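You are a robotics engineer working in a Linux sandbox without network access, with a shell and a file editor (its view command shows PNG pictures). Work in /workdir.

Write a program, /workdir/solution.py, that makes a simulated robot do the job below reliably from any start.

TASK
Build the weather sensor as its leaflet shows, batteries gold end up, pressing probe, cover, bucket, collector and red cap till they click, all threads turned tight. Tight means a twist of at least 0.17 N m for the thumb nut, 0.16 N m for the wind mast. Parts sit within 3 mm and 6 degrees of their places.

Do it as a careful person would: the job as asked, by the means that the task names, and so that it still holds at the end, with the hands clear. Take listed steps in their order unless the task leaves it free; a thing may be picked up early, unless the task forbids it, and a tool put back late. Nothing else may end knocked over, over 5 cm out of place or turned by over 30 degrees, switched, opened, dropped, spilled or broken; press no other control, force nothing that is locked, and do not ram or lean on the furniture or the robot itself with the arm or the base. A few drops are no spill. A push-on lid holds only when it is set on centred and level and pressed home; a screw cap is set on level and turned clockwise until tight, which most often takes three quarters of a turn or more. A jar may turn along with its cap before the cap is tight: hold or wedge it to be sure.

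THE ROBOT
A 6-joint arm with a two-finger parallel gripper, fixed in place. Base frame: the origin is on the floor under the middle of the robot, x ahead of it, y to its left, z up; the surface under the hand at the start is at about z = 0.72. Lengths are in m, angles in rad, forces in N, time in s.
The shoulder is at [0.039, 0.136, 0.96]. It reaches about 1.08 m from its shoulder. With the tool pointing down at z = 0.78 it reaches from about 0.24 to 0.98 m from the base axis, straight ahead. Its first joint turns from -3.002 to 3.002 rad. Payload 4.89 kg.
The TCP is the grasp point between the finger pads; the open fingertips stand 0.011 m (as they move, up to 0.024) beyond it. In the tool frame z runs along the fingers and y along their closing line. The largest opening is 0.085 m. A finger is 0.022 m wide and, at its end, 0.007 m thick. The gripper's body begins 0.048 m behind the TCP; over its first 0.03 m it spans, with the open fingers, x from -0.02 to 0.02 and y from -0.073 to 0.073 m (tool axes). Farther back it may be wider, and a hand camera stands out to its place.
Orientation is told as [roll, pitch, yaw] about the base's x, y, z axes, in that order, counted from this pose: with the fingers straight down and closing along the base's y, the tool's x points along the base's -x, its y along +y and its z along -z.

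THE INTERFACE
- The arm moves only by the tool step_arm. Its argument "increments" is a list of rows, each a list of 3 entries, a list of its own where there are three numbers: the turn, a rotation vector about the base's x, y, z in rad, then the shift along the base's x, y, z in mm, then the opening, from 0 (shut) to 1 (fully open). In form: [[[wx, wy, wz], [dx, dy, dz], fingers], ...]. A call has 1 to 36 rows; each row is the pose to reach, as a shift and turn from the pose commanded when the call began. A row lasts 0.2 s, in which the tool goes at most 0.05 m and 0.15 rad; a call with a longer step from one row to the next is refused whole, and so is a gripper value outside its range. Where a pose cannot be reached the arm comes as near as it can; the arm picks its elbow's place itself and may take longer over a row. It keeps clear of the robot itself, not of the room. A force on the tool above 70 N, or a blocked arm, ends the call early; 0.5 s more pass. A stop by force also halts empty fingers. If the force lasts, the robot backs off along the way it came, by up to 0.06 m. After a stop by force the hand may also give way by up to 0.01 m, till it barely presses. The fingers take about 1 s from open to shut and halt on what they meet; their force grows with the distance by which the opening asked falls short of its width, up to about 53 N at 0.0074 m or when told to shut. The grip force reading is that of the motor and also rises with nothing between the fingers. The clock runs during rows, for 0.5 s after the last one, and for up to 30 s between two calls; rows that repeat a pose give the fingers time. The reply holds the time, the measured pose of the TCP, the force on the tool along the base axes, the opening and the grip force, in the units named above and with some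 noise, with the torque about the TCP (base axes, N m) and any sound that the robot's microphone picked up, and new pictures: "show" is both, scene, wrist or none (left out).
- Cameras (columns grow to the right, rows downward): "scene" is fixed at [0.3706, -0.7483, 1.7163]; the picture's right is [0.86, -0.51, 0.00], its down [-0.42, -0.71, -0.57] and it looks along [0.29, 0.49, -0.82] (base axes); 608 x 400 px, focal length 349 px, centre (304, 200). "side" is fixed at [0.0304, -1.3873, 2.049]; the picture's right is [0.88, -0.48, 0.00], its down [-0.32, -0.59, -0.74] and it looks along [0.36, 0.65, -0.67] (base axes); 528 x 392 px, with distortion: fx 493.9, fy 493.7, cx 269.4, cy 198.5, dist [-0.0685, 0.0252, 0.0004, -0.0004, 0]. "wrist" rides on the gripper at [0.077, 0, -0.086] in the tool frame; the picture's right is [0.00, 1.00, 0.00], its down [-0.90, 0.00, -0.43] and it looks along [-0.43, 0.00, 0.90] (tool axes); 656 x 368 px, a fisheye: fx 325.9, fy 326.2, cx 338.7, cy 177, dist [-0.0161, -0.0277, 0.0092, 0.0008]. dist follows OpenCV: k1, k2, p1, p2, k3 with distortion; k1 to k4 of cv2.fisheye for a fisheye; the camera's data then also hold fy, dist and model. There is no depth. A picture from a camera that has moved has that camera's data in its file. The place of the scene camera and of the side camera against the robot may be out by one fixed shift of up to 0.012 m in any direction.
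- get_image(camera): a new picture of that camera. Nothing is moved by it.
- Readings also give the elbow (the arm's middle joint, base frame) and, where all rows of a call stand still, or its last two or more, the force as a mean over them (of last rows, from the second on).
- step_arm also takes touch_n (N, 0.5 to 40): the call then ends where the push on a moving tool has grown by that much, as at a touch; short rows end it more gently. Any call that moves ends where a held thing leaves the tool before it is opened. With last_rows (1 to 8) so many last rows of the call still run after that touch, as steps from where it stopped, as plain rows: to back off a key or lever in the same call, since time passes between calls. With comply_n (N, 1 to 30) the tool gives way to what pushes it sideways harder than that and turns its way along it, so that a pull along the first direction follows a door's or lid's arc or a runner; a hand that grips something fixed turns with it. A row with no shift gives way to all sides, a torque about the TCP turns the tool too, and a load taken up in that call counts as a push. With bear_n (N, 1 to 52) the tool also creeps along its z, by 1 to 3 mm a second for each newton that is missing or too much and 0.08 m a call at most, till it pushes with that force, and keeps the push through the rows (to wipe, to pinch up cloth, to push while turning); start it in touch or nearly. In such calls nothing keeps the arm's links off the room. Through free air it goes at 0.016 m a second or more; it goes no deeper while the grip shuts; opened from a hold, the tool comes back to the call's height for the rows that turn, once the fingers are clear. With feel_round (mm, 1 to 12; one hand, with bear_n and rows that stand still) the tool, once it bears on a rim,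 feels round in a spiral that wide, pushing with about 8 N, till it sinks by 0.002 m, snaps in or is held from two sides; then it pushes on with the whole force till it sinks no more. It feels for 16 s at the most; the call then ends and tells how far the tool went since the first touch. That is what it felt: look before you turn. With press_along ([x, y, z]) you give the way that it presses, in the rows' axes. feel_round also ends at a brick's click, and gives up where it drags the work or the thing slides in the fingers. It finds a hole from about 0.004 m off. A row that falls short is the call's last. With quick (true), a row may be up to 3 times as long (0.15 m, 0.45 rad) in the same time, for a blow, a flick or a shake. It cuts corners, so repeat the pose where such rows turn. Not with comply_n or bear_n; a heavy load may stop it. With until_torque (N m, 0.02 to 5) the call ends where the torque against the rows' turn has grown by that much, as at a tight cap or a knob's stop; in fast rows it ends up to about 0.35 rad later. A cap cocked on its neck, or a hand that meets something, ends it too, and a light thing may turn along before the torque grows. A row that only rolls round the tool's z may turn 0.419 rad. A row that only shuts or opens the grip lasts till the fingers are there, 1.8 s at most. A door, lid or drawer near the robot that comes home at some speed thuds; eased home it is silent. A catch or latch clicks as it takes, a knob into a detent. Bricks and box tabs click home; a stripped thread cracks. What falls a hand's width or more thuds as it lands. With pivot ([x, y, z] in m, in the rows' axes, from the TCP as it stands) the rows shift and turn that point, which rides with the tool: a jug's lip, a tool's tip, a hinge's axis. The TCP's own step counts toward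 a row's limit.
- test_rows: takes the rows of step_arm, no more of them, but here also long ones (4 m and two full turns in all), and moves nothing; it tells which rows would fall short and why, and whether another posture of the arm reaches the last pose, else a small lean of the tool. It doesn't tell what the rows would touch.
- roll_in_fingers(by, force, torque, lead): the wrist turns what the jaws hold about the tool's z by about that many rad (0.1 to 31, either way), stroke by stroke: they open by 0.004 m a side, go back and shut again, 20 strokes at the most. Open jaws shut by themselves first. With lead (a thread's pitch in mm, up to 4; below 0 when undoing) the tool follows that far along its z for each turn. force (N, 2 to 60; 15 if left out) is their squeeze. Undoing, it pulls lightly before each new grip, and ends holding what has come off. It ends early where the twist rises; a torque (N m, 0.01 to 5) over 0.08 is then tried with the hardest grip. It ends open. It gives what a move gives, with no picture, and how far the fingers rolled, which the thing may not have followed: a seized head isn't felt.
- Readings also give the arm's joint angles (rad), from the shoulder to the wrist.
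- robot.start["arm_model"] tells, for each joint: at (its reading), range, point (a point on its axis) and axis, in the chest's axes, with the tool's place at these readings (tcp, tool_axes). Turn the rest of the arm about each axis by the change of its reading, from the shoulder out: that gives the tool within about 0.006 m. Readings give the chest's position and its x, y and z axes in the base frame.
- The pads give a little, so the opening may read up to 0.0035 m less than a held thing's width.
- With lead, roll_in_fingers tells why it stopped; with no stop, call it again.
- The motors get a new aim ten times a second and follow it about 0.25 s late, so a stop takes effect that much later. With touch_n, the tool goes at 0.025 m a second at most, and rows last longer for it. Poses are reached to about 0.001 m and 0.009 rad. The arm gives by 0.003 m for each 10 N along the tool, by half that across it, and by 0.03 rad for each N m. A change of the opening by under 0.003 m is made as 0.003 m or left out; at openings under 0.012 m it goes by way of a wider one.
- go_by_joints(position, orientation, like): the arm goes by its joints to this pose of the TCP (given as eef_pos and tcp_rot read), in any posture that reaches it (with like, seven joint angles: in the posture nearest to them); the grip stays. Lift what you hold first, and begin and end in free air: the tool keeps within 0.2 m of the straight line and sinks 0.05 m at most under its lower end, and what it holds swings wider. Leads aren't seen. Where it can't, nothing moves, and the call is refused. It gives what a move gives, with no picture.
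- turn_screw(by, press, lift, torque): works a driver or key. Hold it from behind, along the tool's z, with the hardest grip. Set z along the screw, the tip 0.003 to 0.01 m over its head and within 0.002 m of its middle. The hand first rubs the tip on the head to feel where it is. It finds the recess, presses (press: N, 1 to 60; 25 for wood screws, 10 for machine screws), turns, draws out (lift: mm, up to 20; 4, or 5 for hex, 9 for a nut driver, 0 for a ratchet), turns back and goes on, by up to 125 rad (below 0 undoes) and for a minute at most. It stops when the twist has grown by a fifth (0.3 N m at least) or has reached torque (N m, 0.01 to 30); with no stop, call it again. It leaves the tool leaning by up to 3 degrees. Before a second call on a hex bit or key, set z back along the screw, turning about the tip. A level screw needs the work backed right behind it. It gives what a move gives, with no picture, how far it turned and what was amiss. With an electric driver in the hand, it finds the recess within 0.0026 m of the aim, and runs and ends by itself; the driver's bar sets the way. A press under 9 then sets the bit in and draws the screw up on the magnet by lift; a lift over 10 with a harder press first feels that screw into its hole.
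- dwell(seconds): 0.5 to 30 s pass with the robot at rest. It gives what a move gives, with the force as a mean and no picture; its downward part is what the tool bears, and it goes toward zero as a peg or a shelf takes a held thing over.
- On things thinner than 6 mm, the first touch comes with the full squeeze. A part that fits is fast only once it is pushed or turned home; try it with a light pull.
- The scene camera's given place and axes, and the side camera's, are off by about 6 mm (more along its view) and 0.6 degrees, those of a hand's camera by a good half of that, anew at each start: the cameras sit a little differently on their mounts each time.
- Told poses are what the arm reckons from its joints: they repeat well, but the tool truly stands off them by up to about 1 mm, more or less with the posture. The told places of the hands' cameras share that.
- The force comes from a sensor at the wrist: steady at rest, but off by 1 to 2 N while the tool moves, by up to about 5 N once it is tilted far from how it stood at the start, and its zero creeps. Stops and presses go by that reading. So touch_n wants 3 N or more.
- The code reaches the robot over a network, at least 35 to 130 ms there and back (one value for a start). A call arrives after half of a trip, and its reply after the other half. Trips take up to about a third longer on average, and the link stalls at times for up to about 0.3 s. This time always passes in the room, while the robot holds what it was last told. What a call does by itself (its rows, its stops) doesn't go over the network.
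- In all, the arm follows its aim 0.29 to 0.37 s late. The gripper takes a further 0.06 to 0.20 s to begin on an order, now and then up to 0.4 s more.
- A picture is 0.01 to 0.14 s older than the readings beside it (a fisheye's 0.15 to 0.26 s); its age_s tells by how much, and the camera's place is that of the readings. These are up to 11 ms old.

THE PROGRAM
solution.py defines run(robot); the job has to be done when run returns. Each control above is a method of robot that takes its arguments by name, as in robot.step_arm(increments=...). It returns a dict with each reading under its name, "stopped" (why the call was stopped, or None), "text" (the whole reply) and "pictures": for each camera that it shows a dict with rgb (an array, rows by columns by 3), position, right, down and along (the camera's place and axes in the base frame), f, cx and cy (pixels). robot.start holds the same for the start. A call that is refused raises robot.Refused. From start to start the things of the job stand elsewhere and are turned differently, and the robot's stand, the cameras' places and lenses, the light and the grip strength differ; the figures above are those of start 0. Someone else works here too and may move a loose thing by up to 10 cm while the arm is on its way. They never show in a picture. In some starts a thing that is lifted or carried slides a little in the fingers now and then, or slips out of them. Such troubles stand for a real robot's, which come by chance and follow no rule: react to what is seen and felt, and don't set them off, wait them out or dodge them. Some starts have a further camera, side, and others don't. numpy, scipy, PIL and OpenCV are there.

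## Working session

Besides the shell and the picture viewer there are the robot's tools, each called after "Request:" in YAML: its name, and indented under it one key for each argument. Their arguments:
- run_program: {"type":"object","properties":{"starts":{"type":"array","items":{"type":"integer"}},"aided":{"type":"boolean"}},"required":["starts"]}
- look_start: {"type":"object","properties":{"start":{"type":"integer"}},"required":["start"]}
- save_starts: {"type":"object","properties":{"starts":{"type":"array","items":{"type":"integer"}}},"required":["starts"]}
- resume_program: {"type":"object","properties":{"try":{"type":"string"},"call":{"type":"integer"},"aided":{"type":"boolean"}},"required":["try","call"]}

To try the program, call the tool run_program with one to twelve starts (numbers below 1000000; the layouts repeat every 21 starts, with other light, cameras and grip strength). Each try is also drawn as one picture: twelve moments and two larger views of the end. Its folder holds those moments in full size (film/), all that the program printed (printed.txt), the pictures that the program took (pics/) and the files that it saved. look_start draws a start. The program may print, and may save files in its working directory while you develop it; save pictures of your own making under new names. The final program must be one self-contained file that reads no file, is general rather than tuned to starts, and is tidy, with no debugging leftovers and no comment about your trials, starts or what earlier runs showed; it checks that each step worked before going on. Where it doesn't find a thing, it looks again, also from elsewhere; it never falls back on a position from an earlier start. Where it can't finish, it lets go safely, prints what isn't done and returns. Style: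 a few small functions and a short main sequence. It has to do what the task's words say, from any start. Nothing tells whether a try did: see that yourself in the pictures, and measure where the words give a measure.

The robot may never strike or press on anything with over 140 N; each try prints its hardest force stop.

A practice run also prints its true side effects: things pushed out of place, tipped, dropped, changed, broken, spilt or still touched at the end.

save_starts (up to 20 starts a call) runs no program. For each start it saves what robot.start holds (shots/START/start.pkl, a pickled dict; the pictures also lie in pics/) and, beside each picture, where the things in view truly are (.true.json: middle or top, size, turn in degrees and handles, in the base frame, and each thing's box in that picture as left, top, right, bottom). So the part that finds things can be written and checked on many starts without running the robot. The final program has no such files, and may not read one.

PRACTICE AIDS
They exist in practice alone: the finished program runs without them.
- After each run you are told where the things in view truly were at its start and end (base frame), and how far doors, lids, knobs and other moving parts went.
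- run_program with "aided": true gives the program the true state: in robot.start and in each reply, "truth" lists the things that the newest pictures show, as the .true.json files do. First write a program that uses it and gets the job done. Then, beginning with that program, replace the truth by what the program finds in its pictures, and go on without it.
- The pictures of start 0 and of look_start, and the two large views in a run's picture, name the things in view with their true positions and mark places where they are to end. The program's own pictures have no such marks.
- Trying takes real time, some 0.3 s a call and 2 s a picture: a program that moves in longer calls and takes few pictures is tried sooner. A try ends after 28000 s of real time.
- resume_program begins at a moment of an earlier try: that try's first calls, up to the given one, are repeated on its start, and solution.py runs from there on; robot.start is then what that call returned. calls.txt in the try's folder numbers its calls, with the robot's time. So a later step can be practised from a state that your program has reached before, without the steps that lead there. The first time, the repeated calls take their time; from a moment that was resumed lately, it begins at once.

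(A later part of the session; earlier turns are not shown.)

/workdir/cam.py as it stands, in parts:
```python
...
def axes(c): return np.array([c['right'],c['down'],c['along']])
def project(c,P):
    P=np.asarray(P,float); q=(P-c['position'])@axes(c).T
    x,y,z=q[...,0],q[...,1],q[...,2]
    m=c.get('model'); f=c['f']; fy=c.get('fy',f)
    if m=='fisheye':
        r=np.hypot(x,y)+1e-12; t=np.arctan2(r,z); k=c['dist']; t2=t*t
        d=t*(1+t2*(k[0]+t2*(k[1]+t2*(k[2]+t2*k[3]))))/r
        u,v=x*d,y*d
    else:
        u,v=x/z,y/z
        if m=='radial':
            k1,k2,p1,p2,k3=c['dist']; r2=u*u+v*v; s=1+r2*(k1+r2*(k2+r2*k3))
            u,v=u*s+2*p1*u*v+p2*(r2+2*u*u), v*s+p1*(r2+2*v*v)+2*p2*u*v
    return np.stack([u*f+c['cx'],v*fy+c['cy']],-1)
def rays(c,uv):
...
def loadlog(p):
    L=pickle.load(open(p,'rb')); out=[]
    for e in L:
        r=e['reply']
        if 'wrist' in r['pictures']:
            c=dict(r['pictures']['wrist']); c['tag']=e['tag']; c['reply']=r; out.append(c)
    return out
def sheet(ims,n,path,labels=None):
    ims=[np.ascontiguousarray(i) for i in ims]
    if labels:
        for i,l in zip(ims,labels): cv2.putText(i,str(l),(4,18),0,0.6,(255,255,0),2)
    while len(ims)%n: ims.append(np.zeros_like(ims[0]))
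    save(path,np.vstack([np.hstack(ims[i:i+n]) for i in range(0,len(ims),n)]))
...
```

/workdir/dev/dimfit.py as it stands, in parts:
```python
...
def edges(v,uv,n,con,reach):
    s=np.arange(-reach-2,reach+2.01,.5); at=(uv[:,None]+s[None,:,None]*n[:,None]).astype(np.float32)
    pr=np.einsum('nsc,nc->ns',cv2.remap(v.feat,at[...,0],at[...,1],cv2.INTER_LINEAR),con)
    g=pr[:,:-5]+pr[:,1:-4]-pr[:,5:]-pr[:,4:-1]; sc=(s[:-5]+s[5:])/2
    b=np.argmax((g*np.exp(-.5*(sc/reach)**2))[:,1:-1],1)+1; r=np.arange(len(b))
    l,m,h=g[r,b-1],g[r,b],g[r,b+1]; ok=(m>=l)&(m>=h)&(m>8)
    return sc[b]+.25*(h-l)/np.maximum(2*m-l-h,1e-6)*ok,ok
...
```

View /workdir/v/a.png

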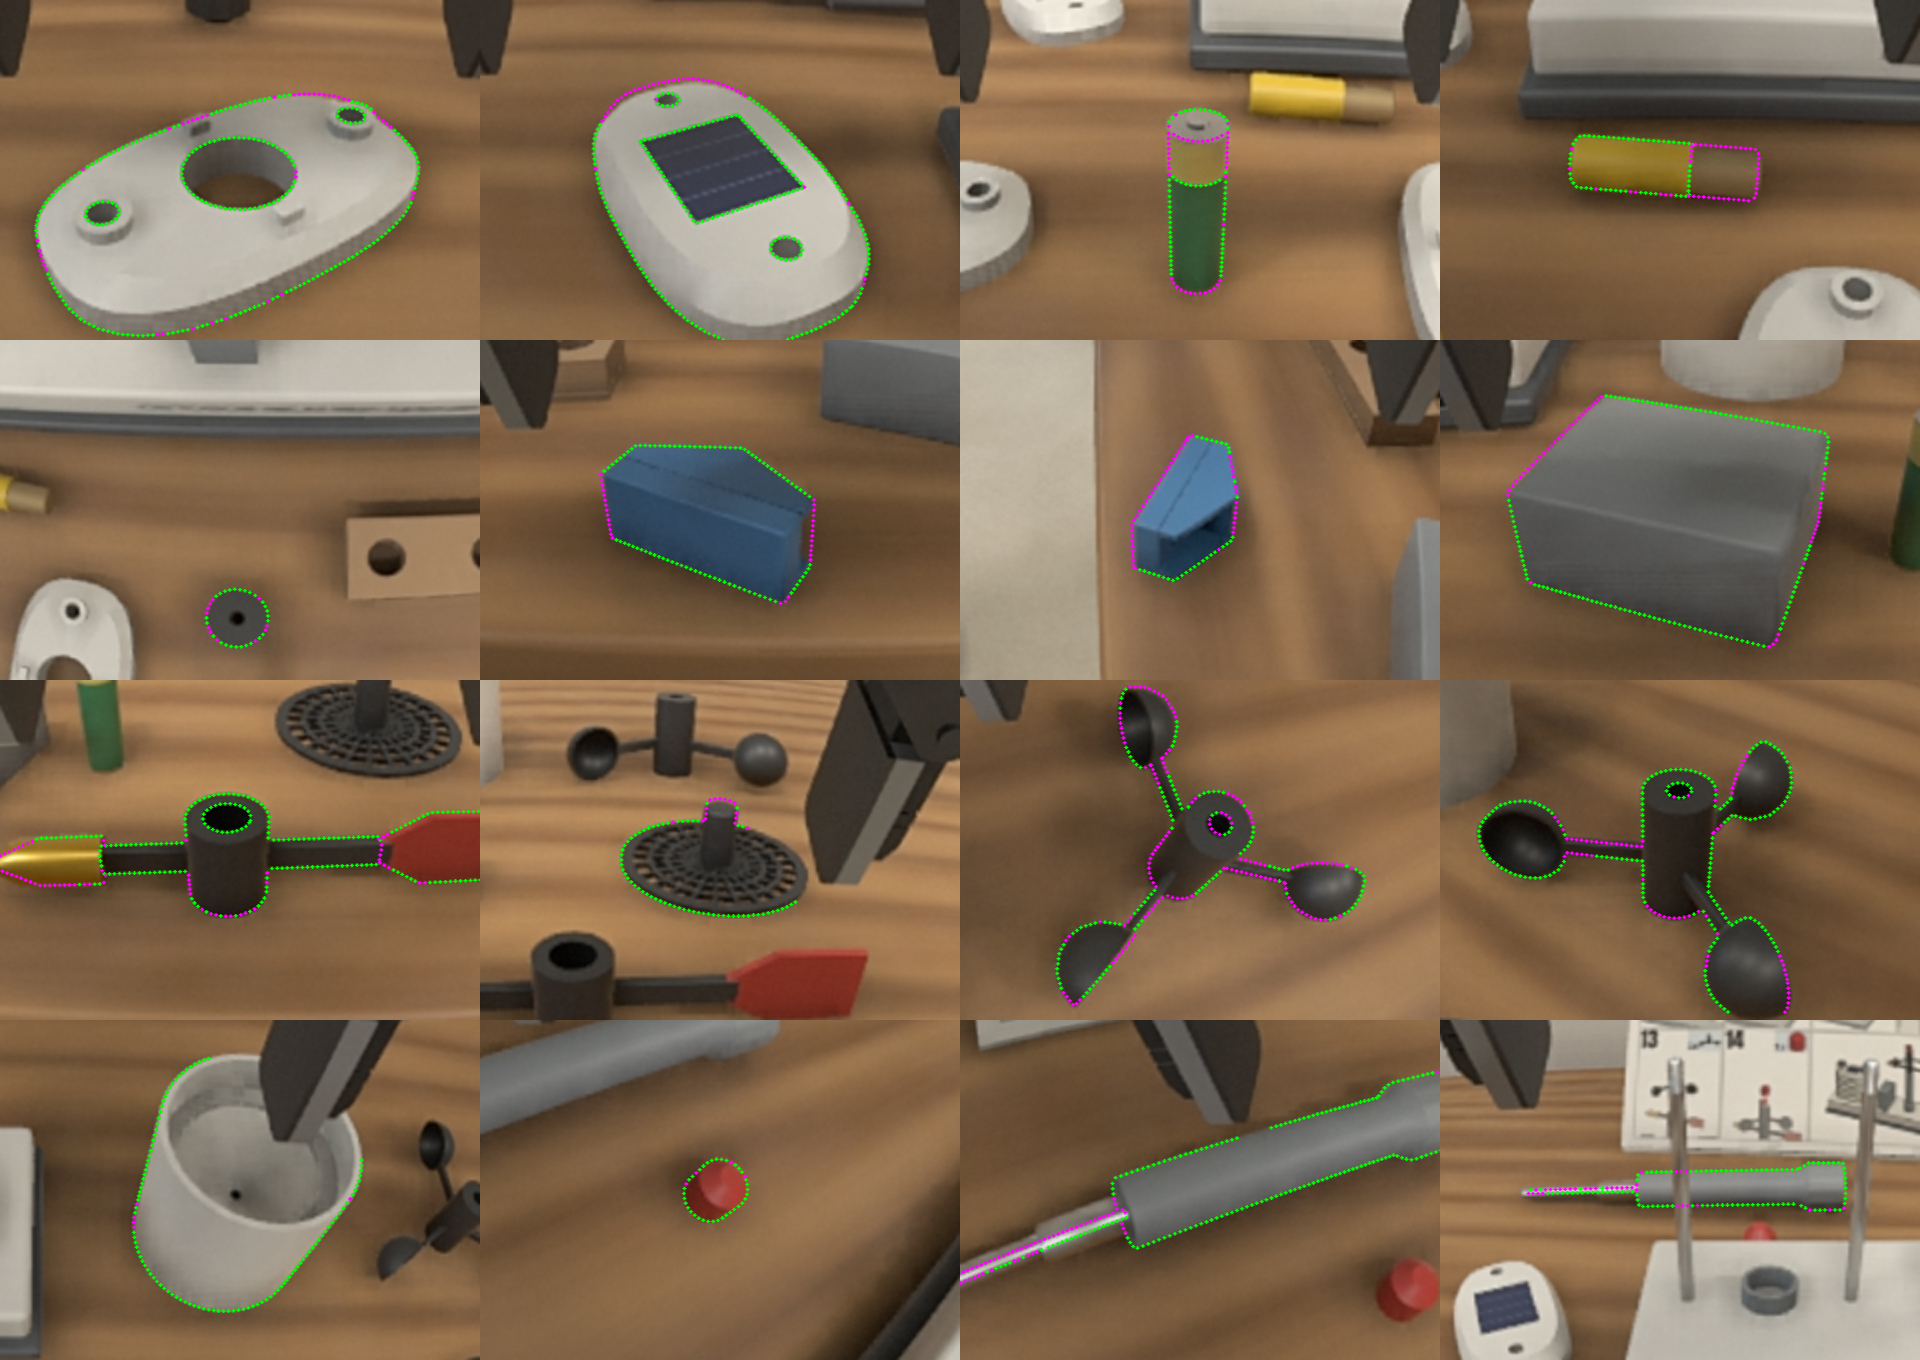

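```bash
cd /workdir && cat > src/a_geometry.py <<'E'
"""Builds the weather sensor of the leaflet.

Every thing is modelled as a few convex pieces. The models serve to find the things in the wrist
camera's pictures, to measure their poses from their outlines, and to keep the arm clear of them.
"""
from functools import cache, cached_property
from itertools import product
from typing import NamedTuple

import cv2
import numpy as np
from scipy.spatial import ConvexHull
from scipy.spatial.transform import Rotation

MM, DEG = 1e-3, np.pi / 180
X, Y, Z = np.eye(3)


class Trouble(Exception):
    """A step that did not work out."""


# ---------------------------------------------------------------- poses (4 x 4 matrices, metres)

def shift(*offset):
    pose = np.eye(4)
    pose[:3, 3] = np.ravel(offset)
    return pose


def turn(rotvec):
    pose = np.eye(4)
    pose[:3, :3] = cv2.Rodrigues(np.asarray(rotvec, float))[0]
    return pose


def inverse(pose):
    return np.linalg.inv(pose)


def carry(pose, points):
    return points @ pose[:3, :3].T + pose[:3, 3]


def nudge(pose, step):
    """The pose shifted by step[:3] and turned about its own origin by step[3:], in base axes."""
    moved = turn(step[3:]) @ pose
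    moved[:3, 3] = pose[:3, 3] + step[:3]
    return moved


def gap(start, end):
    """The step that nudges start to end."""
    rotvec = Rotation.from_matrix(end[:3, :3] @ start[:3, :3].T).as_rotvec()
    return np.r_[end[:3, 3] - start[:3, 3], rotvec]


def length(vectors):
    return np.linalg.norm(vectors, axis=-1)


def unit(vectors):
    return vectors / (length(vectors)[..., None] + 1e-12)


def raised(pose, height):
    return shift(0, 0, height) @ pose


def backed(tool, distance):
    return tool @ shift(0, 0, -distance)


# ---------------------------------------------------------------- solids

class Piece:
    """A convex solid of one colour, given by its corners in mm."""

    def __init__(self, colour, *corners):
        self.colour = colour
        self.points = np.vstack(corners) * MM
        self.planes = np.unique(ConvexHull(self.points).equations.round(7), axis=0)
        self.middle = (self.points.min(0) + self.points.max(0)) / 2
        self.radius = length(self.points - self.middle).max()

    def entry(self, origin, rays):
        """How far each ray goes till it enters the piece (inf where it misses)."""
        depth = np.full(len(rays), np.inf)
        to = self.middle - origin
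        near = np.flatnonzero(to @ to - np.maximum(rays @ to, 0) ** 2 < self.radius ** 2)
        if len(near):
            slope = rays[near] @ self.planes[:, :3].T + 1e-12
            cross = -(self.planes @ np.r_[origin, 1]) / slope
            enter = np.where(slope < 0, cross, 0).max(1)
            leave = np.where(slope > 0, cross, np.inf).min(1)
            depth[near] = np.where(enter < leave, enter, np.inf)
        return depth


class Body:
    """A shape (a list of pieces) at a pose."""

    def __init__(self, kind, pieces, pose):
        self.kind, self.pieces, self.pose = kind, pieces, pose

    def at(self, pose):
        return Body(self.kind, self.pieces, pose)

    @cached_property
    def corners(self):
        return [carry(self.pose, piece.points) for piece in self.pieces]

    @cached_property
    def points(self):
        return np.vstack(self.corners)

    @cached_property
    def middle(self):
        return carry(self.pose, np.mean([piece.middle for piece in self.pieces], axis=0))

    @cached_property
    def solids(self):
        back = inverse(self.pose)
        return [(corners, piece.planes @ back) for corners, piece in zip(self.corners, self.pieces)]

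    @cached_property
    def bounds(self):
        return np.array([(corners.min(0), corners.max(0)) for corners in self.corners])


def first_hit(origin, rays, bodies):
    """For each ray the number of the first piece on its way, among all pieces (-1 for none)."""
    depth, number, count = np.full(len(rays), np.inf), np.full(len(rays), -1), 0
    for body in bodies:
        start, along = carry(inverse(body.pose), origin), rays @ body.pose[:3, :3]
        for piece in body.pieces:
            entry = piece.entry(start, along)
            closer = entry < depth
            depth[closer], number[closer] = entry[closer], count
            count += 1
    return number


def clearance(these, those, enough=0.02):
    """A lower bound of the distance between two groups of bodies, up to what is enough."""
    def beyond(a, b):
        return ((a[0] @ b[1][:, :3].T).min(0) + b[1][:, 3]).max()

    a, b = (np.vstack([body.bounds for body in group]) for group in (these, those))
    apart = np.maximum(a[:, None, 0] - b[None, :, 1], b[None, :, 0] - a[:, None, 1]).max(2)
    a, b = ([solid for body in group for solid in body.solids] for group in (these, those))
    return min([enough] + [max(apart[i, j], beyond(a[i], b[j]), beyond(b[j], a[i]))
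                           for i, j in np.argwhere(apart < enough)])
E
cat > src/b_shapes.py <<'E'


# ---------------------------------------------------------------- shapes (mm, upright, foot at 0)

def oval(a, b, z, at=(0, 0), power=2.0, corners=40):
    angle = np.arange(corners) * 2 * np.pi / corners
    c, s = np.cos(angle), np.sin(angle)
    return np.c_[at[0] + a * np.sign(c) * abs(c) ** (2 / power),
                 at[1] + b * np.sign(s) * abs(s) ** (2 / power), np.full(corners, z)]


def lathe(*profile, at=(0, 0), corners=32):
    """Corners of a round solid through (radius, height) pairs."""
    return np.vstack([oval(r, r, z, at, corners=corners) for r, z in profile])


def hole(radius, z, at=(0, 0), colour='hole'):
    """The mouth of a hole in a top face."""
    return Piece(colour, lathe((radius, z), (radius, z + 0.05), at=at, corners=24))


def both(value):
    return -value, value


def box(xs, ys, zs):
    return np.array(list(product(xs, ys, zs)), float)


def slab(x, y, zs, rounding):
    """Corners of a box with rounded edges."""
    core = box(both(x - rounding), both(y - rounding), (zs[0] + rounding, zs[1] - rounding))
    outward = np.sign(core - core.mean(0))[:, None] * unit(box((0, 1), (0, 1), (0, 1))[1:])
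    return (core[:, None] + rounding * outward).reshape(-1, 3)


def dish(top):
    return Piece('white', oval(48, 28.1, 0, power=2.77), oval(48, 28.1, 6.7, power=2.77),
                 oval(43.7, 23.8, top, power=2.77))


def rotor_arm(angle):
    cup = lathe(*[(14.8 * np.cos(a), 14.8 * np.sin(a)) for a in (0, .4, .8, 1.2, 1.5)], corners=16)
    cup = carry(shift(50, 2.7, 17.3) @ turn(90 * DEG * X), cup)
    return [Piece('black', carry(turn(angle * Z), corners))
            for corners in (box((0, 37), both(1.6), (15.7, 18.9)), cup)]


SHAPES = {
    'bracket': [Piece('grey', slab(195.1, 55.1, (1.7, 14.6), 3.8)),
                Piece('white', slab(190, 48, (6.6, 39.8), 4.2)),
                Piece('grey', lathe((11.9, 40), (11.9, 48), at=(-135, 0))),
                Piece('grey', box((-48, -22), both(32.9), (40, 65.4))),
                *[hole(7.7, 65.4, (-35, y)) for y in (-21, 0, 21)],
                Piece('grey', lathe((39.2, 40), (39.2, 45), (36.8, 48.8), at=(134.8, 0))),
                hole(33, 48.8, (134.8, 0), 'mixed'),
                Piece('mixed', lathe((5, 40), (5, 57), at=(37, 0))),
                *[Piece('mixed', lathe((3, 40), (3, 142), at=(x, 0))) for x in (-169, -101)]],
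    'probe': [Piece('yellow', lathe((6.5, 0), (7.8, 1.5), (7.8, 34))),
              Piece('mixed', lathe((6.8, 34), (6.8, 54)))],
    'plate': [dish(11.3), hole(13.2, 11.3),
              *[Piece('white', lathe((6.5, 11.3), (6.5, 14.8), at=(x, 0))) for x in both(34)],
              *[hole(3.6, 14.8, (x, 0)) for x in both(34)]],
    'roof': [dish(13.7), Piece('navy', box(both(17.8), both(14.8), (13.7, 13.8))),
             *[hole(3.6, 13.7, (x, 0)) for x in both(34)]],
    'nut': [Piece('black', lathe((12.3, 0), (12.3, 15.6)))],
    'battery': [Piece('green', lathe((6.9, 0), (6.9, 36))), Piece('mixed', lathe((7, 36), (7, 49.5)))],
    'cover': [Piece('grey', slab(36.7, 16.8, (0, 56.2), 2))],
    'bucket': [Piece('blue', box(both(26), both(10.5), (0, 15.1)), box([0], both(10.5), [27.1]))],
    'collector': [Piece('white', lathe((43.1, 0), (42.9, 85.3), corners=56))],
    'guard': [Piece('black', lathe((38.8, 0), (38.8, 2.2))), Piece('black', lathe((6, 2.2), (6, 27)))],
    'mast': [Piece('grey', lathe((15, 0), (15, 21.8), (11, 28.5))),
             Piece('grey', lathe((11, 28.5), (11, 130))),
             Piece('mixed', lathe((5.5, 130), (5.5, 157))), Piece('mixed', lathe((3, 157), (3, 209)))],
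    'vane': [Piece('black', lathe((10.9, 0), (10.9, 25.4))), hole(6.2, 25.4),
             Piece('black', box((-34.5, 42), both(2), (9, 15.8))),
             Piece('yellow', carry(shift(0, 0, 12.4) @ turn(90 * DEG * Y),
                                   lathe((6.6, -34.5), (6.6, -52.4), (0.5, -68.5)))),
             Piece('red', box([42], both(1.5), (9.4, 15.4)), box((56, 83.6), both(1.5), (0.7, 24.1)))],
    'rotor': [Piece('black', lathe((10.6, 0), (10.6, 43.6))), hole(3.6, 43.6),
              *[piece for third in range(3) for piece in rotor_arm(120 * DEG * third)]],
    'cap': [Piece('red', lathe((8.8, 0), (8.8, 13), (3.9, 18.2)))],
    'block': [Piece('mixed', box(both(60), both(16.5), (0, 18))), *[hole(8, 18, (x, 0)) for x in (-43, 0, 43)]],
    'leaflet': [Piece('white', box(both(195), [0], [0]), box(both(195), [150], [0, 285]))],
    'table': [Piece('wood', box(both(2000), both(2000), (-50, 0)))],
    'stand': [Piece('black', box((-140, 165), (-225, 145), (0, 805)))],
}


def thing(kind, pose):
    return Body(kind, SHAPES[kind], pose)


def tip(width):
    """How far the fingertips stand beyond the TCP at an opening."""
    return np.interp(width / MM, [25, 40, 56, 70, 85], [24, 22.6, 19.7, 16.2, 11.1]) * MM


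@cache
def hand_shape(width):
    """The gripper and its camera in the tool frame, at an opening in mm."""
    end, pieces = tip(width * MM) / MM, []
    for side in both(1):
        def ys(inner, outer):
            return side * (width / 2 + inner), side * (width / 2 + outer)
        pieces += [Piece('hand', box(both(11), ys(0, 7), [end]), box(both(11), ys(0, 14), (end - 16, end - 40))),
                   Piece('hand', box(both(20), ys(2, 31), (end - 58, end - 41)),
                         box(both(20), (side * 5, side * (63 + width / 8)), (-97, -70)))]
    return pieces + [Piece('hand', box(both(20), both(38), (-80, -48))),
                     Piece('hand', lathe((42, -295), (42, -110), (38, -78), corners=16)),
                     Piece('hand', box((-62, 0), both(20), (-125, -78))),
                     Piece('mount', box((64, 96), both(16), (-116, -88)), box([40], both(10), (-150, -120)))]


def hand(pose, width):
    return Body('hand', hand_shape(round(width / MM)), pose)
E
cat > src/c_arm.py <<'E'


# ---------------------------------------------------------------- the arm

SHOULDER = np.array([0.06, 0, 0.96])
UPPER, FORE, SIDE, WRIST, FLANGE = 0.425, 0.392, 0.134, 0.1, 0.242
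JOINT_LIMITS = np.array([(-2.6, -1.2, 0.14, 0.9, 0.4, -2.93), (2.6, 1.9, 2.75, 4.2, 2.7, 2.93)])
DOWN = np.diag([-1.0, 1, -1, 1])
FULL_OPENING = 0.0853
ROW = np.array([0.045, 0.135])
LINKS = [[Piece('arm', carry(turn(90 * DEG * X), lathe((65, -205), (65, -70), corners=12)),
                lathe((58, 0), (58, 480), at=(0, 138), corners=12))],
         [Piece('arm', lathe((60, -55), (45, 430), at=(0, 7), corners=12)),
          Piece('arm', carry(shift(0, 0, 392) @ turn(-90 * DEG * X), lathe((45, -60), (45, 130), corners=12)))],
         [Piece('arm', carry(shift(0, 134, 0) @ turn(90 * DEG * Y), lathe((45, -60), (45, 100), corners=12)))]]


def frames(joints):
    """The poses of upper arm, forearm, wrist and tool."""
    upper = shift(SHOULDER) @ turn(joints[0] * Z) @ turn(joints[1] * Y)
    fore = upper @ shift(0, 0, UPPER) @ turn(joints[2] * Y)
    wrist = fore @ shift(0, 0, FORE) @ turn(-joints[3] * Y)
    flange = wrist @ shift(WRIST, SIDE, 0) @ turn((np.pi / 2 - joints[4]) * X) @ turn(-joints[5] * Z)
    return upper, fore, wrist, flange @ DOWN @ shift(0, 0, FLANGE)


def joints_for(tool):
    """The joint angles that put the tool at a pose with the elbow up, or None."""
    x, y, z = backed(tool, FLANGE)[:3, 3] - SHOULDER
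    if np.hypot(x, y) < 1.5 * SIDE:
        return None
    swing = np.arctan2(y, x) - np.arcsin(SIDE / np.hypot(x, y))
    r = turn(-swing * Z) @ tool @ DOWN
    pitch, lean, roll = np.arctan2(r[0, 2], r[2, 2]), np.arccos(np.clip(-r[1, 2], -1, 1)), np.arctan2(r[1, 0], r[1, 1])
    out, up = np.sqrt(x * x + y * y - SIDE ** 2) - WRIST * np.cos(pitch), z + WRIST * np.sin(pitch)
    elbow = np.arccos(np.clip((out ** 2 + up ** 2 - UPPER ** 2 - FORE ** 2) / (2 * UPPER * FORE), -1, 1))
    lift = np.arctan2(out, up) - np.arctan2(FORE * np.sin(elbow), UPPER + FORE * np.cos(elbow))
    joints = np.array([swing, lift, elbow, lift + elbow - pitch, lean, -roll])
    return joints if np.all((JOINT_LIMITS[0] < joints) & (joints < JOINT_LIMITS[1])) else None


def sweep(start, end):
    """Joint angles from start to end, so close together that each makes one row."""
    count = 1
    while True:
        way = np.linspace(start, end, count + 1)
        tools = [frames(joints)[3] for joints in way]
        longest = max((length(gap(a, b).reshape(2, 3)) / ROW).max() for a, b in zip(tools, tools[1:]))
        if longest <= 1:
            return list(way[1:])
        count = int(count * longest) + 1


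class Arm:
    """Moves the robot and keeps track of the pose that it was last told."""

    def __init__(self, robot):
        self.robot, self.reading = robot, robot.start
        self.aim, self.asked = self.pose, FULL_OPENING

    @property
    def pose(self):
        pose = shift(self.reading['eef_pos'])
        pose[:3, :3] = Rotation.from_euler('xyz', self.reading['tcp_rot']).as_matrix()
        return pose @ DOWN

    @property
    def joints(self):
        return np.delete(self.reading['joint angles'], 2)

    @property
    def width(self):
        return self.reading['opening']

    def note(self, reading):
        """Takes in the reply to a call that leaves the aim where the tool is."""
        self.reading = reading
        self.aim = self.pose
        return reading['text']

    def follow(self, poses, width=None, **options):
        """Runs through the poses, a row each. Returns why it stopped early, or None."""
        self.asked = self.asked if width is None else width
        fingers = float(np.clip(self.asked / FULL_OPENING, 0, 1))
        while poses:
            steps = [gap(self.aim, pose) for pose in poses[:36]]
            count = next((i for i, step in enumerate(steps) if length(step[3:]) > 2.9), len(steps))
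            rows = [[step[3:].tolist(), (step[:3] / MM).tolist(), fingers] for step in steps[:count]]
            self.reading = self.robot.step_arm(increments=rows, **options)
            self.aim, poses = poses[count - 1], poses[count:]
            if self.reading['stopped'] or 'out of reach' in self.reading['text']:
                self.note(self.reading)
                return self.reading['stopped'] or 'out of reach'
        return None

    def line(self, goal, pace=ROW[0], width=None, **options):
        """Goes straight to a pose, by pace metres a row."""
        step = gap(self.aim, goal)
        count = int((length(step.reshape(2, 3)) / (pace, ROW[1])).max()) + 1
        return self.follow([nudge(self.aim, step * (i + 1) / count) for i in range(count)], width, **options)

    def grip(self, width):
        return self.follow([self.aim] * 2, width)
E
cat > build.sh <<'E'
#!/bin/bash
# usage: build.sh out.py [extra files]
out=$1; shift
cat /workdir/src/[a-y]_*.py "$@" > $out
E
chmod +x build.sh; ./build.sh dev/lib.py; cd dev; python - <<'E'
import sys; sys.path.insert(0,'/workdir')
from lib import *
import cam as K, time
C=K.loadlog('/workdir/runs/004_start0/log.pkl')
worst=0
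for c in C[:55]:
    r=c['reply']
    class R: start=r
    a=Arm(R); q=joints_for(a.pose)
    e=gap(frames(a.joints)[3],a.pose)
    if q is None: print('none',a.joints); continue
    print(np.round(e[:3]*1e3,1),np.round(q-a.joints,3),np.abs(gap(frames(q)[3],a.pose)).max().round(6)) if np.random.rand()<.2 else 0
t=time.time()
for i in range(1000): joints_for(a.pose)
print(time.time()-t)
E
```

```text
[ 0.5  0.6 -0.5] [ 0.001  0.001 -0.001  0.    -0.     0.001] 0.0
[-0.1  0.4 -0.1] [ 0.    -0.001  0.002  0.001 -0.001 -0.   ] 0.0
[-0.  -0.5 -0.8] [-0.     0.001  0.     0.     0.001  0.   ] 0.0
[-0.1 -0.9 -1. ] [-0.001  0.001  0.001  0.001 -0.     0.   ] 0.0
[ 0.1  0.8 -0.2] [ 0.001  0.002 -0.004 -0.002 -0.001  0.001] 0.0
[-0.  -0.8 -0.1] [-0.001 -0.     0.    -0.001 -0.001 -0.   ] 0.0
[0.5 0.4 0.6] [ 0.001 -0.001 -0.001 -0.001 -0.     0.   ] 0.0
[-0.   1.1 -0.5] [ 0.001 -0.     0.001 -0.     0.    -0.001] 0.0
[0.3 0.6 0.3] [ 0.001 -0.001  0.001 -0.     0.001  0.001] 0.0
[0.6 0.5 0.1] [ 0.001 -0.    -0.    -0.    -0.    -0.001] 0.0
none [-0.902  1.335  0.099  1.3    1.749 -0.892]
[-0.1  0.7 -0.8] [ 0.     0.     0.001 -0.001 -0.001 -0.001] 0.0
none [-1.164  1.29   0.101  1.086  1.049 -2.149]
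none [-0.745  1.417  0.058  1.56   1.939 -0.295]
none [-1.066  1.384  0.127  1.349  0.918 -1.782]
[ 0.5 -0.7  1. ] [-0.001 -0.    -0.002 -0.001 -0.     0.   ] 0.0
0.0528256893157959
```

```bash
cd /workdir && cat > src/d_camera.py <<'E'


# ---------------------------------------------------------------- measuring by outlines

PALETTE = dict(wood=(140, 100, 62), mixed=(140, 110, 75), white=(190, 186, 175), grey=(105, 107, 108),
               black=(40, 38, 36), hole=(20, 18, 16), green=(40, 90, 45), yellow=(200, 160, 35),
               red=(160, 40, 30), blue=(50, 105, 160), navy=(35, 40, 65), hand=(0, 0, 0))
CONTRAST = np.array([[0.2, 0.2, 0.2], [0.7, -0.7, 0], [0, 0.7, -0.7]], np.float32)
ON_TABLE = np.array([20 * MM, 20 * MM, 0, 0, 0, 20 * DEG])
IN_FINGERS = np.array([3 * MM, 1 * MM, 2 * MM, 0.3 * DEG, 4 * DEG, 4 * DEG])
MOUNTING = np.array([3 * MM] * 3 + [0.4 * DEG] * 3)


class View:
    """A picture of the wrist camera, with the hand that hides a part of it."""

    mount = np.eye(4)

    def __init__(self, reading, tool):
        self.picture = picture = reading['pictures']['wrist']
        self.told = shift(picture['position'])
        axes = np.c_[picture['right'], picture['down'], picture['along']]
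        self.told[:3, :3] = Rotation.from_matrix(axes).as_matrix()
        self.focal, self.centre = np.array([picture['f'], picture['fy']]), np.array([picture['cx'], picture['cy']])
        self.tool = tool
        self.hand = Body('hand', hand(tool, reading['opening']).pieces[:5], tool)
        self.contrast = picture['rgb'].astype(np.float32) @ CONTRAST.T

    @property
    def pose(self):
        return self.told @ View.mount

    def bend(self, angle):
        return np.polyval([*self.picture['dist'][::-1], 1], angle * angle)

    def pixels(self, points, pose=None):
        local = carry(inverse(self.pose if pose is None else pose), points)
        off_axis = np.hypot(local[..., 0], local[..., 1]) + 1e-12
        angle = np.minimum(np.arctan2(off_axis, local[..., 2]), 1.4)
        return local[..., :2] * (angle * self.bend(angle) / off_axis)[..., None] * self.focal + self.centre

    def rays(self, pixels):
        flat = (pixels - self.centre) / self.focal
        angle = length(flat)
        for _ in range(5):
            angle = length(flat) / self.bend(angle)
        return np.c_[unit(flat) * np.sin(angle)[:, None], np.cos(angle)] @ self.pose[:3, :3].T

    def shows(self, pixels):
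        size = np.array(self.contrast.shape[1::-1])
        return np.all((pixels > 4) & (pixels < size - 5), -1) & (length((pixels - self.centre) / self.focal) < 0.9)

    def pieces_at(self, pixels, bodies):
        """The number and the colour of the piece that each pixel should show."""
        bodies = [*bodies, self.hand]
        number = first_hit(self.pose[:3, 3], self.rays(pixels), bodies)
        return number, np.array([piece.colour for body in bodies for piece in body.pieces] + ['wood'])[number]


def silhouette(view, corners):
    """Points on the outline of a convex piece, their pixels, and the outward normals there."""
    sight = corners - view.pose[:3, 3]
    along = unit(sight.mean(0))
    across = unit(np.cross(along, [0.3, 0.5, 0.8]))
    flat = sight @ np.c_[across, np.cross(along, across)] / (sight @ along)[:, None]
    ring = cv2.convexHull((1000 * flat).astype(np.float32), returnPoints=False).ravel()
    ring = np.r_[ring, ring[0]]
    walked = np.r_[0, np.cumsum(length(np.diff(unit(sight[ring]), axis=0)))] * view.focal[0]
    stops = np.arange(1.0, walked[-1], 2.5)
    points, ahead = (np.transpose([np.interp(stops + extra, walked, axis) for axis in corners[ring].T])
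                     for extra in (0, 0.01))
    pixels = view.pixels(points)
    return points, pixels, unit(view.pixels(ahead) - pixels)[:, ::-1] * (1, -1)


def outline(view, body, others):
    """The visible outline of a body: points, pixels, normals and the step in colour across it."""
    parts = [silhouette(view, corners) for corners in body.corners]
    own = np.concatenate([np.full(len(part[0]), number) for number, part in enumerate(parts)])
    points, pixels, normals = (np.vstack(column) for column in zip(*parts))
    (number, inside), (_, outside), (_, beyond) = (
        view.pieces_at(pixels + out * normals, [body, *others]) for out in (-0.4, 0.4, 2.5))
    keep = ((number == own) & (inside != outside) & (outside == beyond) & (inside != 'mixed')
            & (outside != 'hand') & view.shows(pixels))
    step = np.array([np.subtract(PALETTE[a], PALETTE[b]) for a, b in zip(inside[keep], outside[keep])])
    return points[keep], pixels[keep], normals[keep], unit(step.reshape(-1, 3) @ CONTRAST.T)


def edge_offsets(view, pixels, normals, steps, reach):
    """How far along each normal the picture has its edge (nan where it has none)."""
    way = np.arange(-reach - 2, reach + 2.01, 0.5)
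    at = (pixels[:, None] + way[:, None] * normals[:, None]).astype(np.float32)
    profile = np.einsum('nsc,nc->ns', cv2.remap(view.contrast, at, None, cv2.INTER_LINEAR), steps)
    drop, way = profile[:, :-5] + profile[:, 1:-4] - profile[:, 4:-1] - profile[:, 5:], way[:-5] + 1.25
    best = np.argmax((drop * np.exp(-0.5 * (way / reach) ** 2))[:, 1:-1], 1) + 1
    before, peak, after = (drop[np.arange(len(best)), best + k] for k in (-1, 0, 1))
    offset = way[best] + 0.25 * (after - before) / np.maximum(2 * peak - before - after, 1e-6)
    return np.where(peak >= np.maximum(np.maximum(before, after), 8), offset, np.nan)


def fit(body, views, others, play=ON_TABLE, frame=None, reaches=(10, 7, 4, 2, 2), mounting=0 * MOUNTING):
    """Moves a body till its outline lies on the pictures' edges; returns it and the share that does.

    play is how far it may be off along and about the axes of frame; mounting the same for the camera.
    """
    frame = shift(body.middle) if frame is None else frame
    spread, first, mount = np.r_[play, mounting], body.pose, View.mount
    free, state = np.flatnonzero(spread), np.zeros(12)

    def placed(state):
        steps = (state * spread).reshape(2, 6)
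        return frame @ nudge(np.eye(4), steps[0]) @ inverse(frame) @ first, mount @ nudge(np.eye(4), steps[1])

    def misses(state):
        pose, camera = placed(state)
        return np.concatenate([np.sum((view.pixels(carry(pose, points), view.told @ camera) - edges) * normals, 1)
                               for view, points, edges, normals in found])

    for reach in reaches:
        found = []
        for view in views:
            points, pixels, normals, steps = outline(view, body, others)
            if len(points):
                edges = pixels + edge_offsets(view, pixels, normals, steps, reach)[:, None] * normals
                found.append((view, carry(inverse(body.pose), points), edges, normals))
        if not found:
            return body, 0.0
        miss = misses(state)
        seen = np.isfinite(miss)
        slopes = np.array([(misses(state + 1e-3 * np.eye(12)[i]) - miss)[seen] / 1e-3 for i in free])
        change = np.zeros(len(free))
        for _ in range(8):
            weights = 1 / (1 + ((miss[seen] + change @ slopes) / (0.25 * reach)) ** 2) ** 2
            change = -np.linalg.solve((slopes * weights) @ slopes.T + np.eye(len(free)),
                                      (slopes * weights) @ miss[seen] + state[free])
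        state[free] += change
        pose, View.mount = placed(state)
        body = body.at(pose)
    return body, np.sum(abs(misses(state)) < 1) / (len(miss) + 10)
E
cat > dev/viz.py <<'E'
import numpy as np, cv2
def overlay(L,view,bodies,others=(),at=None,w=328,h=230,s=2,flip=True):
    im=(255*(view.picture['rgb']/255.)**.8).astype(np.uint8)
    c=np.int32(view.pixels(bodies[0].middle if at is None else np.array(at)))
    x0,y0=int(np.clip(c[0]-w//2,0,656-w)),int(np.clip(c[1]-h//2,0,368-h))
    im=cv2.resize(im[y0:y0+h,x0:x0+w],None,fx=s,fy=s,interpolation=cv2.INTER_CUBIC)
    for b in bodies:
        P,uv,n,st=L.outline(view,b,[o for o in [*bodies,*others] if o is not b])
        if not len(P): continue
        d=L.edge_offsets(view,uv,n,st,2)
        for p,dd in zip(uv,d): cv2.circle(im,tuple(np.int32((p-(x0,y0)+.5)*s*4-2)),3 if s<3 else 5,(0,255,0) if abs(dd)<1 else (255,0,255),-1,cv2.LINE_AA,2)
    return np.ascontiguousarray(im[::-1,::-1]) if flip else im
def handov(L,view,s=1):
    im=(255*(view.picture['rgb']/255.)**.6).astype(np.uint8)
    yy,xx=np.mgrid[:368,:656]; n,c=view.pieces_at(np.c_[xx.ravel(),yy.ravel()].astype(float),[])
    m=(n>=0).reshape(368,656).astype(np.uint8)
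    im=np.ascontiguousarray(im); cv2.drawContours(im,cv2.findContours(m,cv2.RETR_LIST,cv2.CHAIN_APPROX_NONE)[0],-1,(0,255,0),1)
    return np.ascontiguousarray(im[::-1,::-1])
def mkview(L,reply):
    class R: start=reply
    return L.View(reply,L.Arm(R).pose)
def show(L,pose): 
    return f"({pose[0,3]*1e3:.1f},{pose[1,3]*1e3:.1f},{pose[2,3]*1e3:.1f}) ypr {np.round(L.Rotation.from_matrix(pose[:3,:3]).as_euler('ZYX',degrees=True),2)}"
E
./build.sh dev/lib.py; cd dev; cat > t1.py <<'E'
import sys; sys.path.insert(0,'/workdir')
import lib as L; from lib import *
import cam as K, time, viz
C=K.loadlog('/workdir/runs/004_start0/log.pkl'); V=[viz.mkview(L,c['reply']) for c in C[:55]]
b=thing('bracket',shift(.752,-.197,.72)@turn(Z*-88*DEG))
t=time.time(); b,q=fit(b,V[:18],[],play=ON_TABLE+[0,0,3*MM,0,0,0],mounting=MOUNTING); print(time.time()-t,q,viz.show(L,b.pose),viz.show(L,View.mount))
p,q=fit(thing('plate',shift(.694,.212,.72)@turn(Z*-52*DEG)),V[18:19],[b]); print(q,viz.show(L,p.pose))
D=K.loadlog('/workdir/runs/006_start0/log.pkl'); print([(d['tag'],d['reply'].get('opening')) for d in D])
ims=[viz.handov(L,viz.mkview(L,d['reply'])) for d in D if 'opening' in d['reply']][:6]
K.sheet(ims+[viz.overlay(L,V[3],[b],w=328,h=184),viz.overlay(L,V[18],[p],w=328,h=184)],2,'/workdir/v/a.png')
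E
python t1.py
```

```text
1.13179349899292 0.8454445864524375 (755.2,-200.4,719.9) ypr [-90.02   0.     0.  ] (1.4,-0.8,-2.5) ypr [-0.15 -0.08 -0.13]
0.9473684210526315 (691.7,215.2,720.0) ypr [-57.05   0.     0.  ]
[('open1', 0.0853), ('open0.66', 0.0563), ('open0.3', 0.0252), ('open0.0', 0.0)]
```

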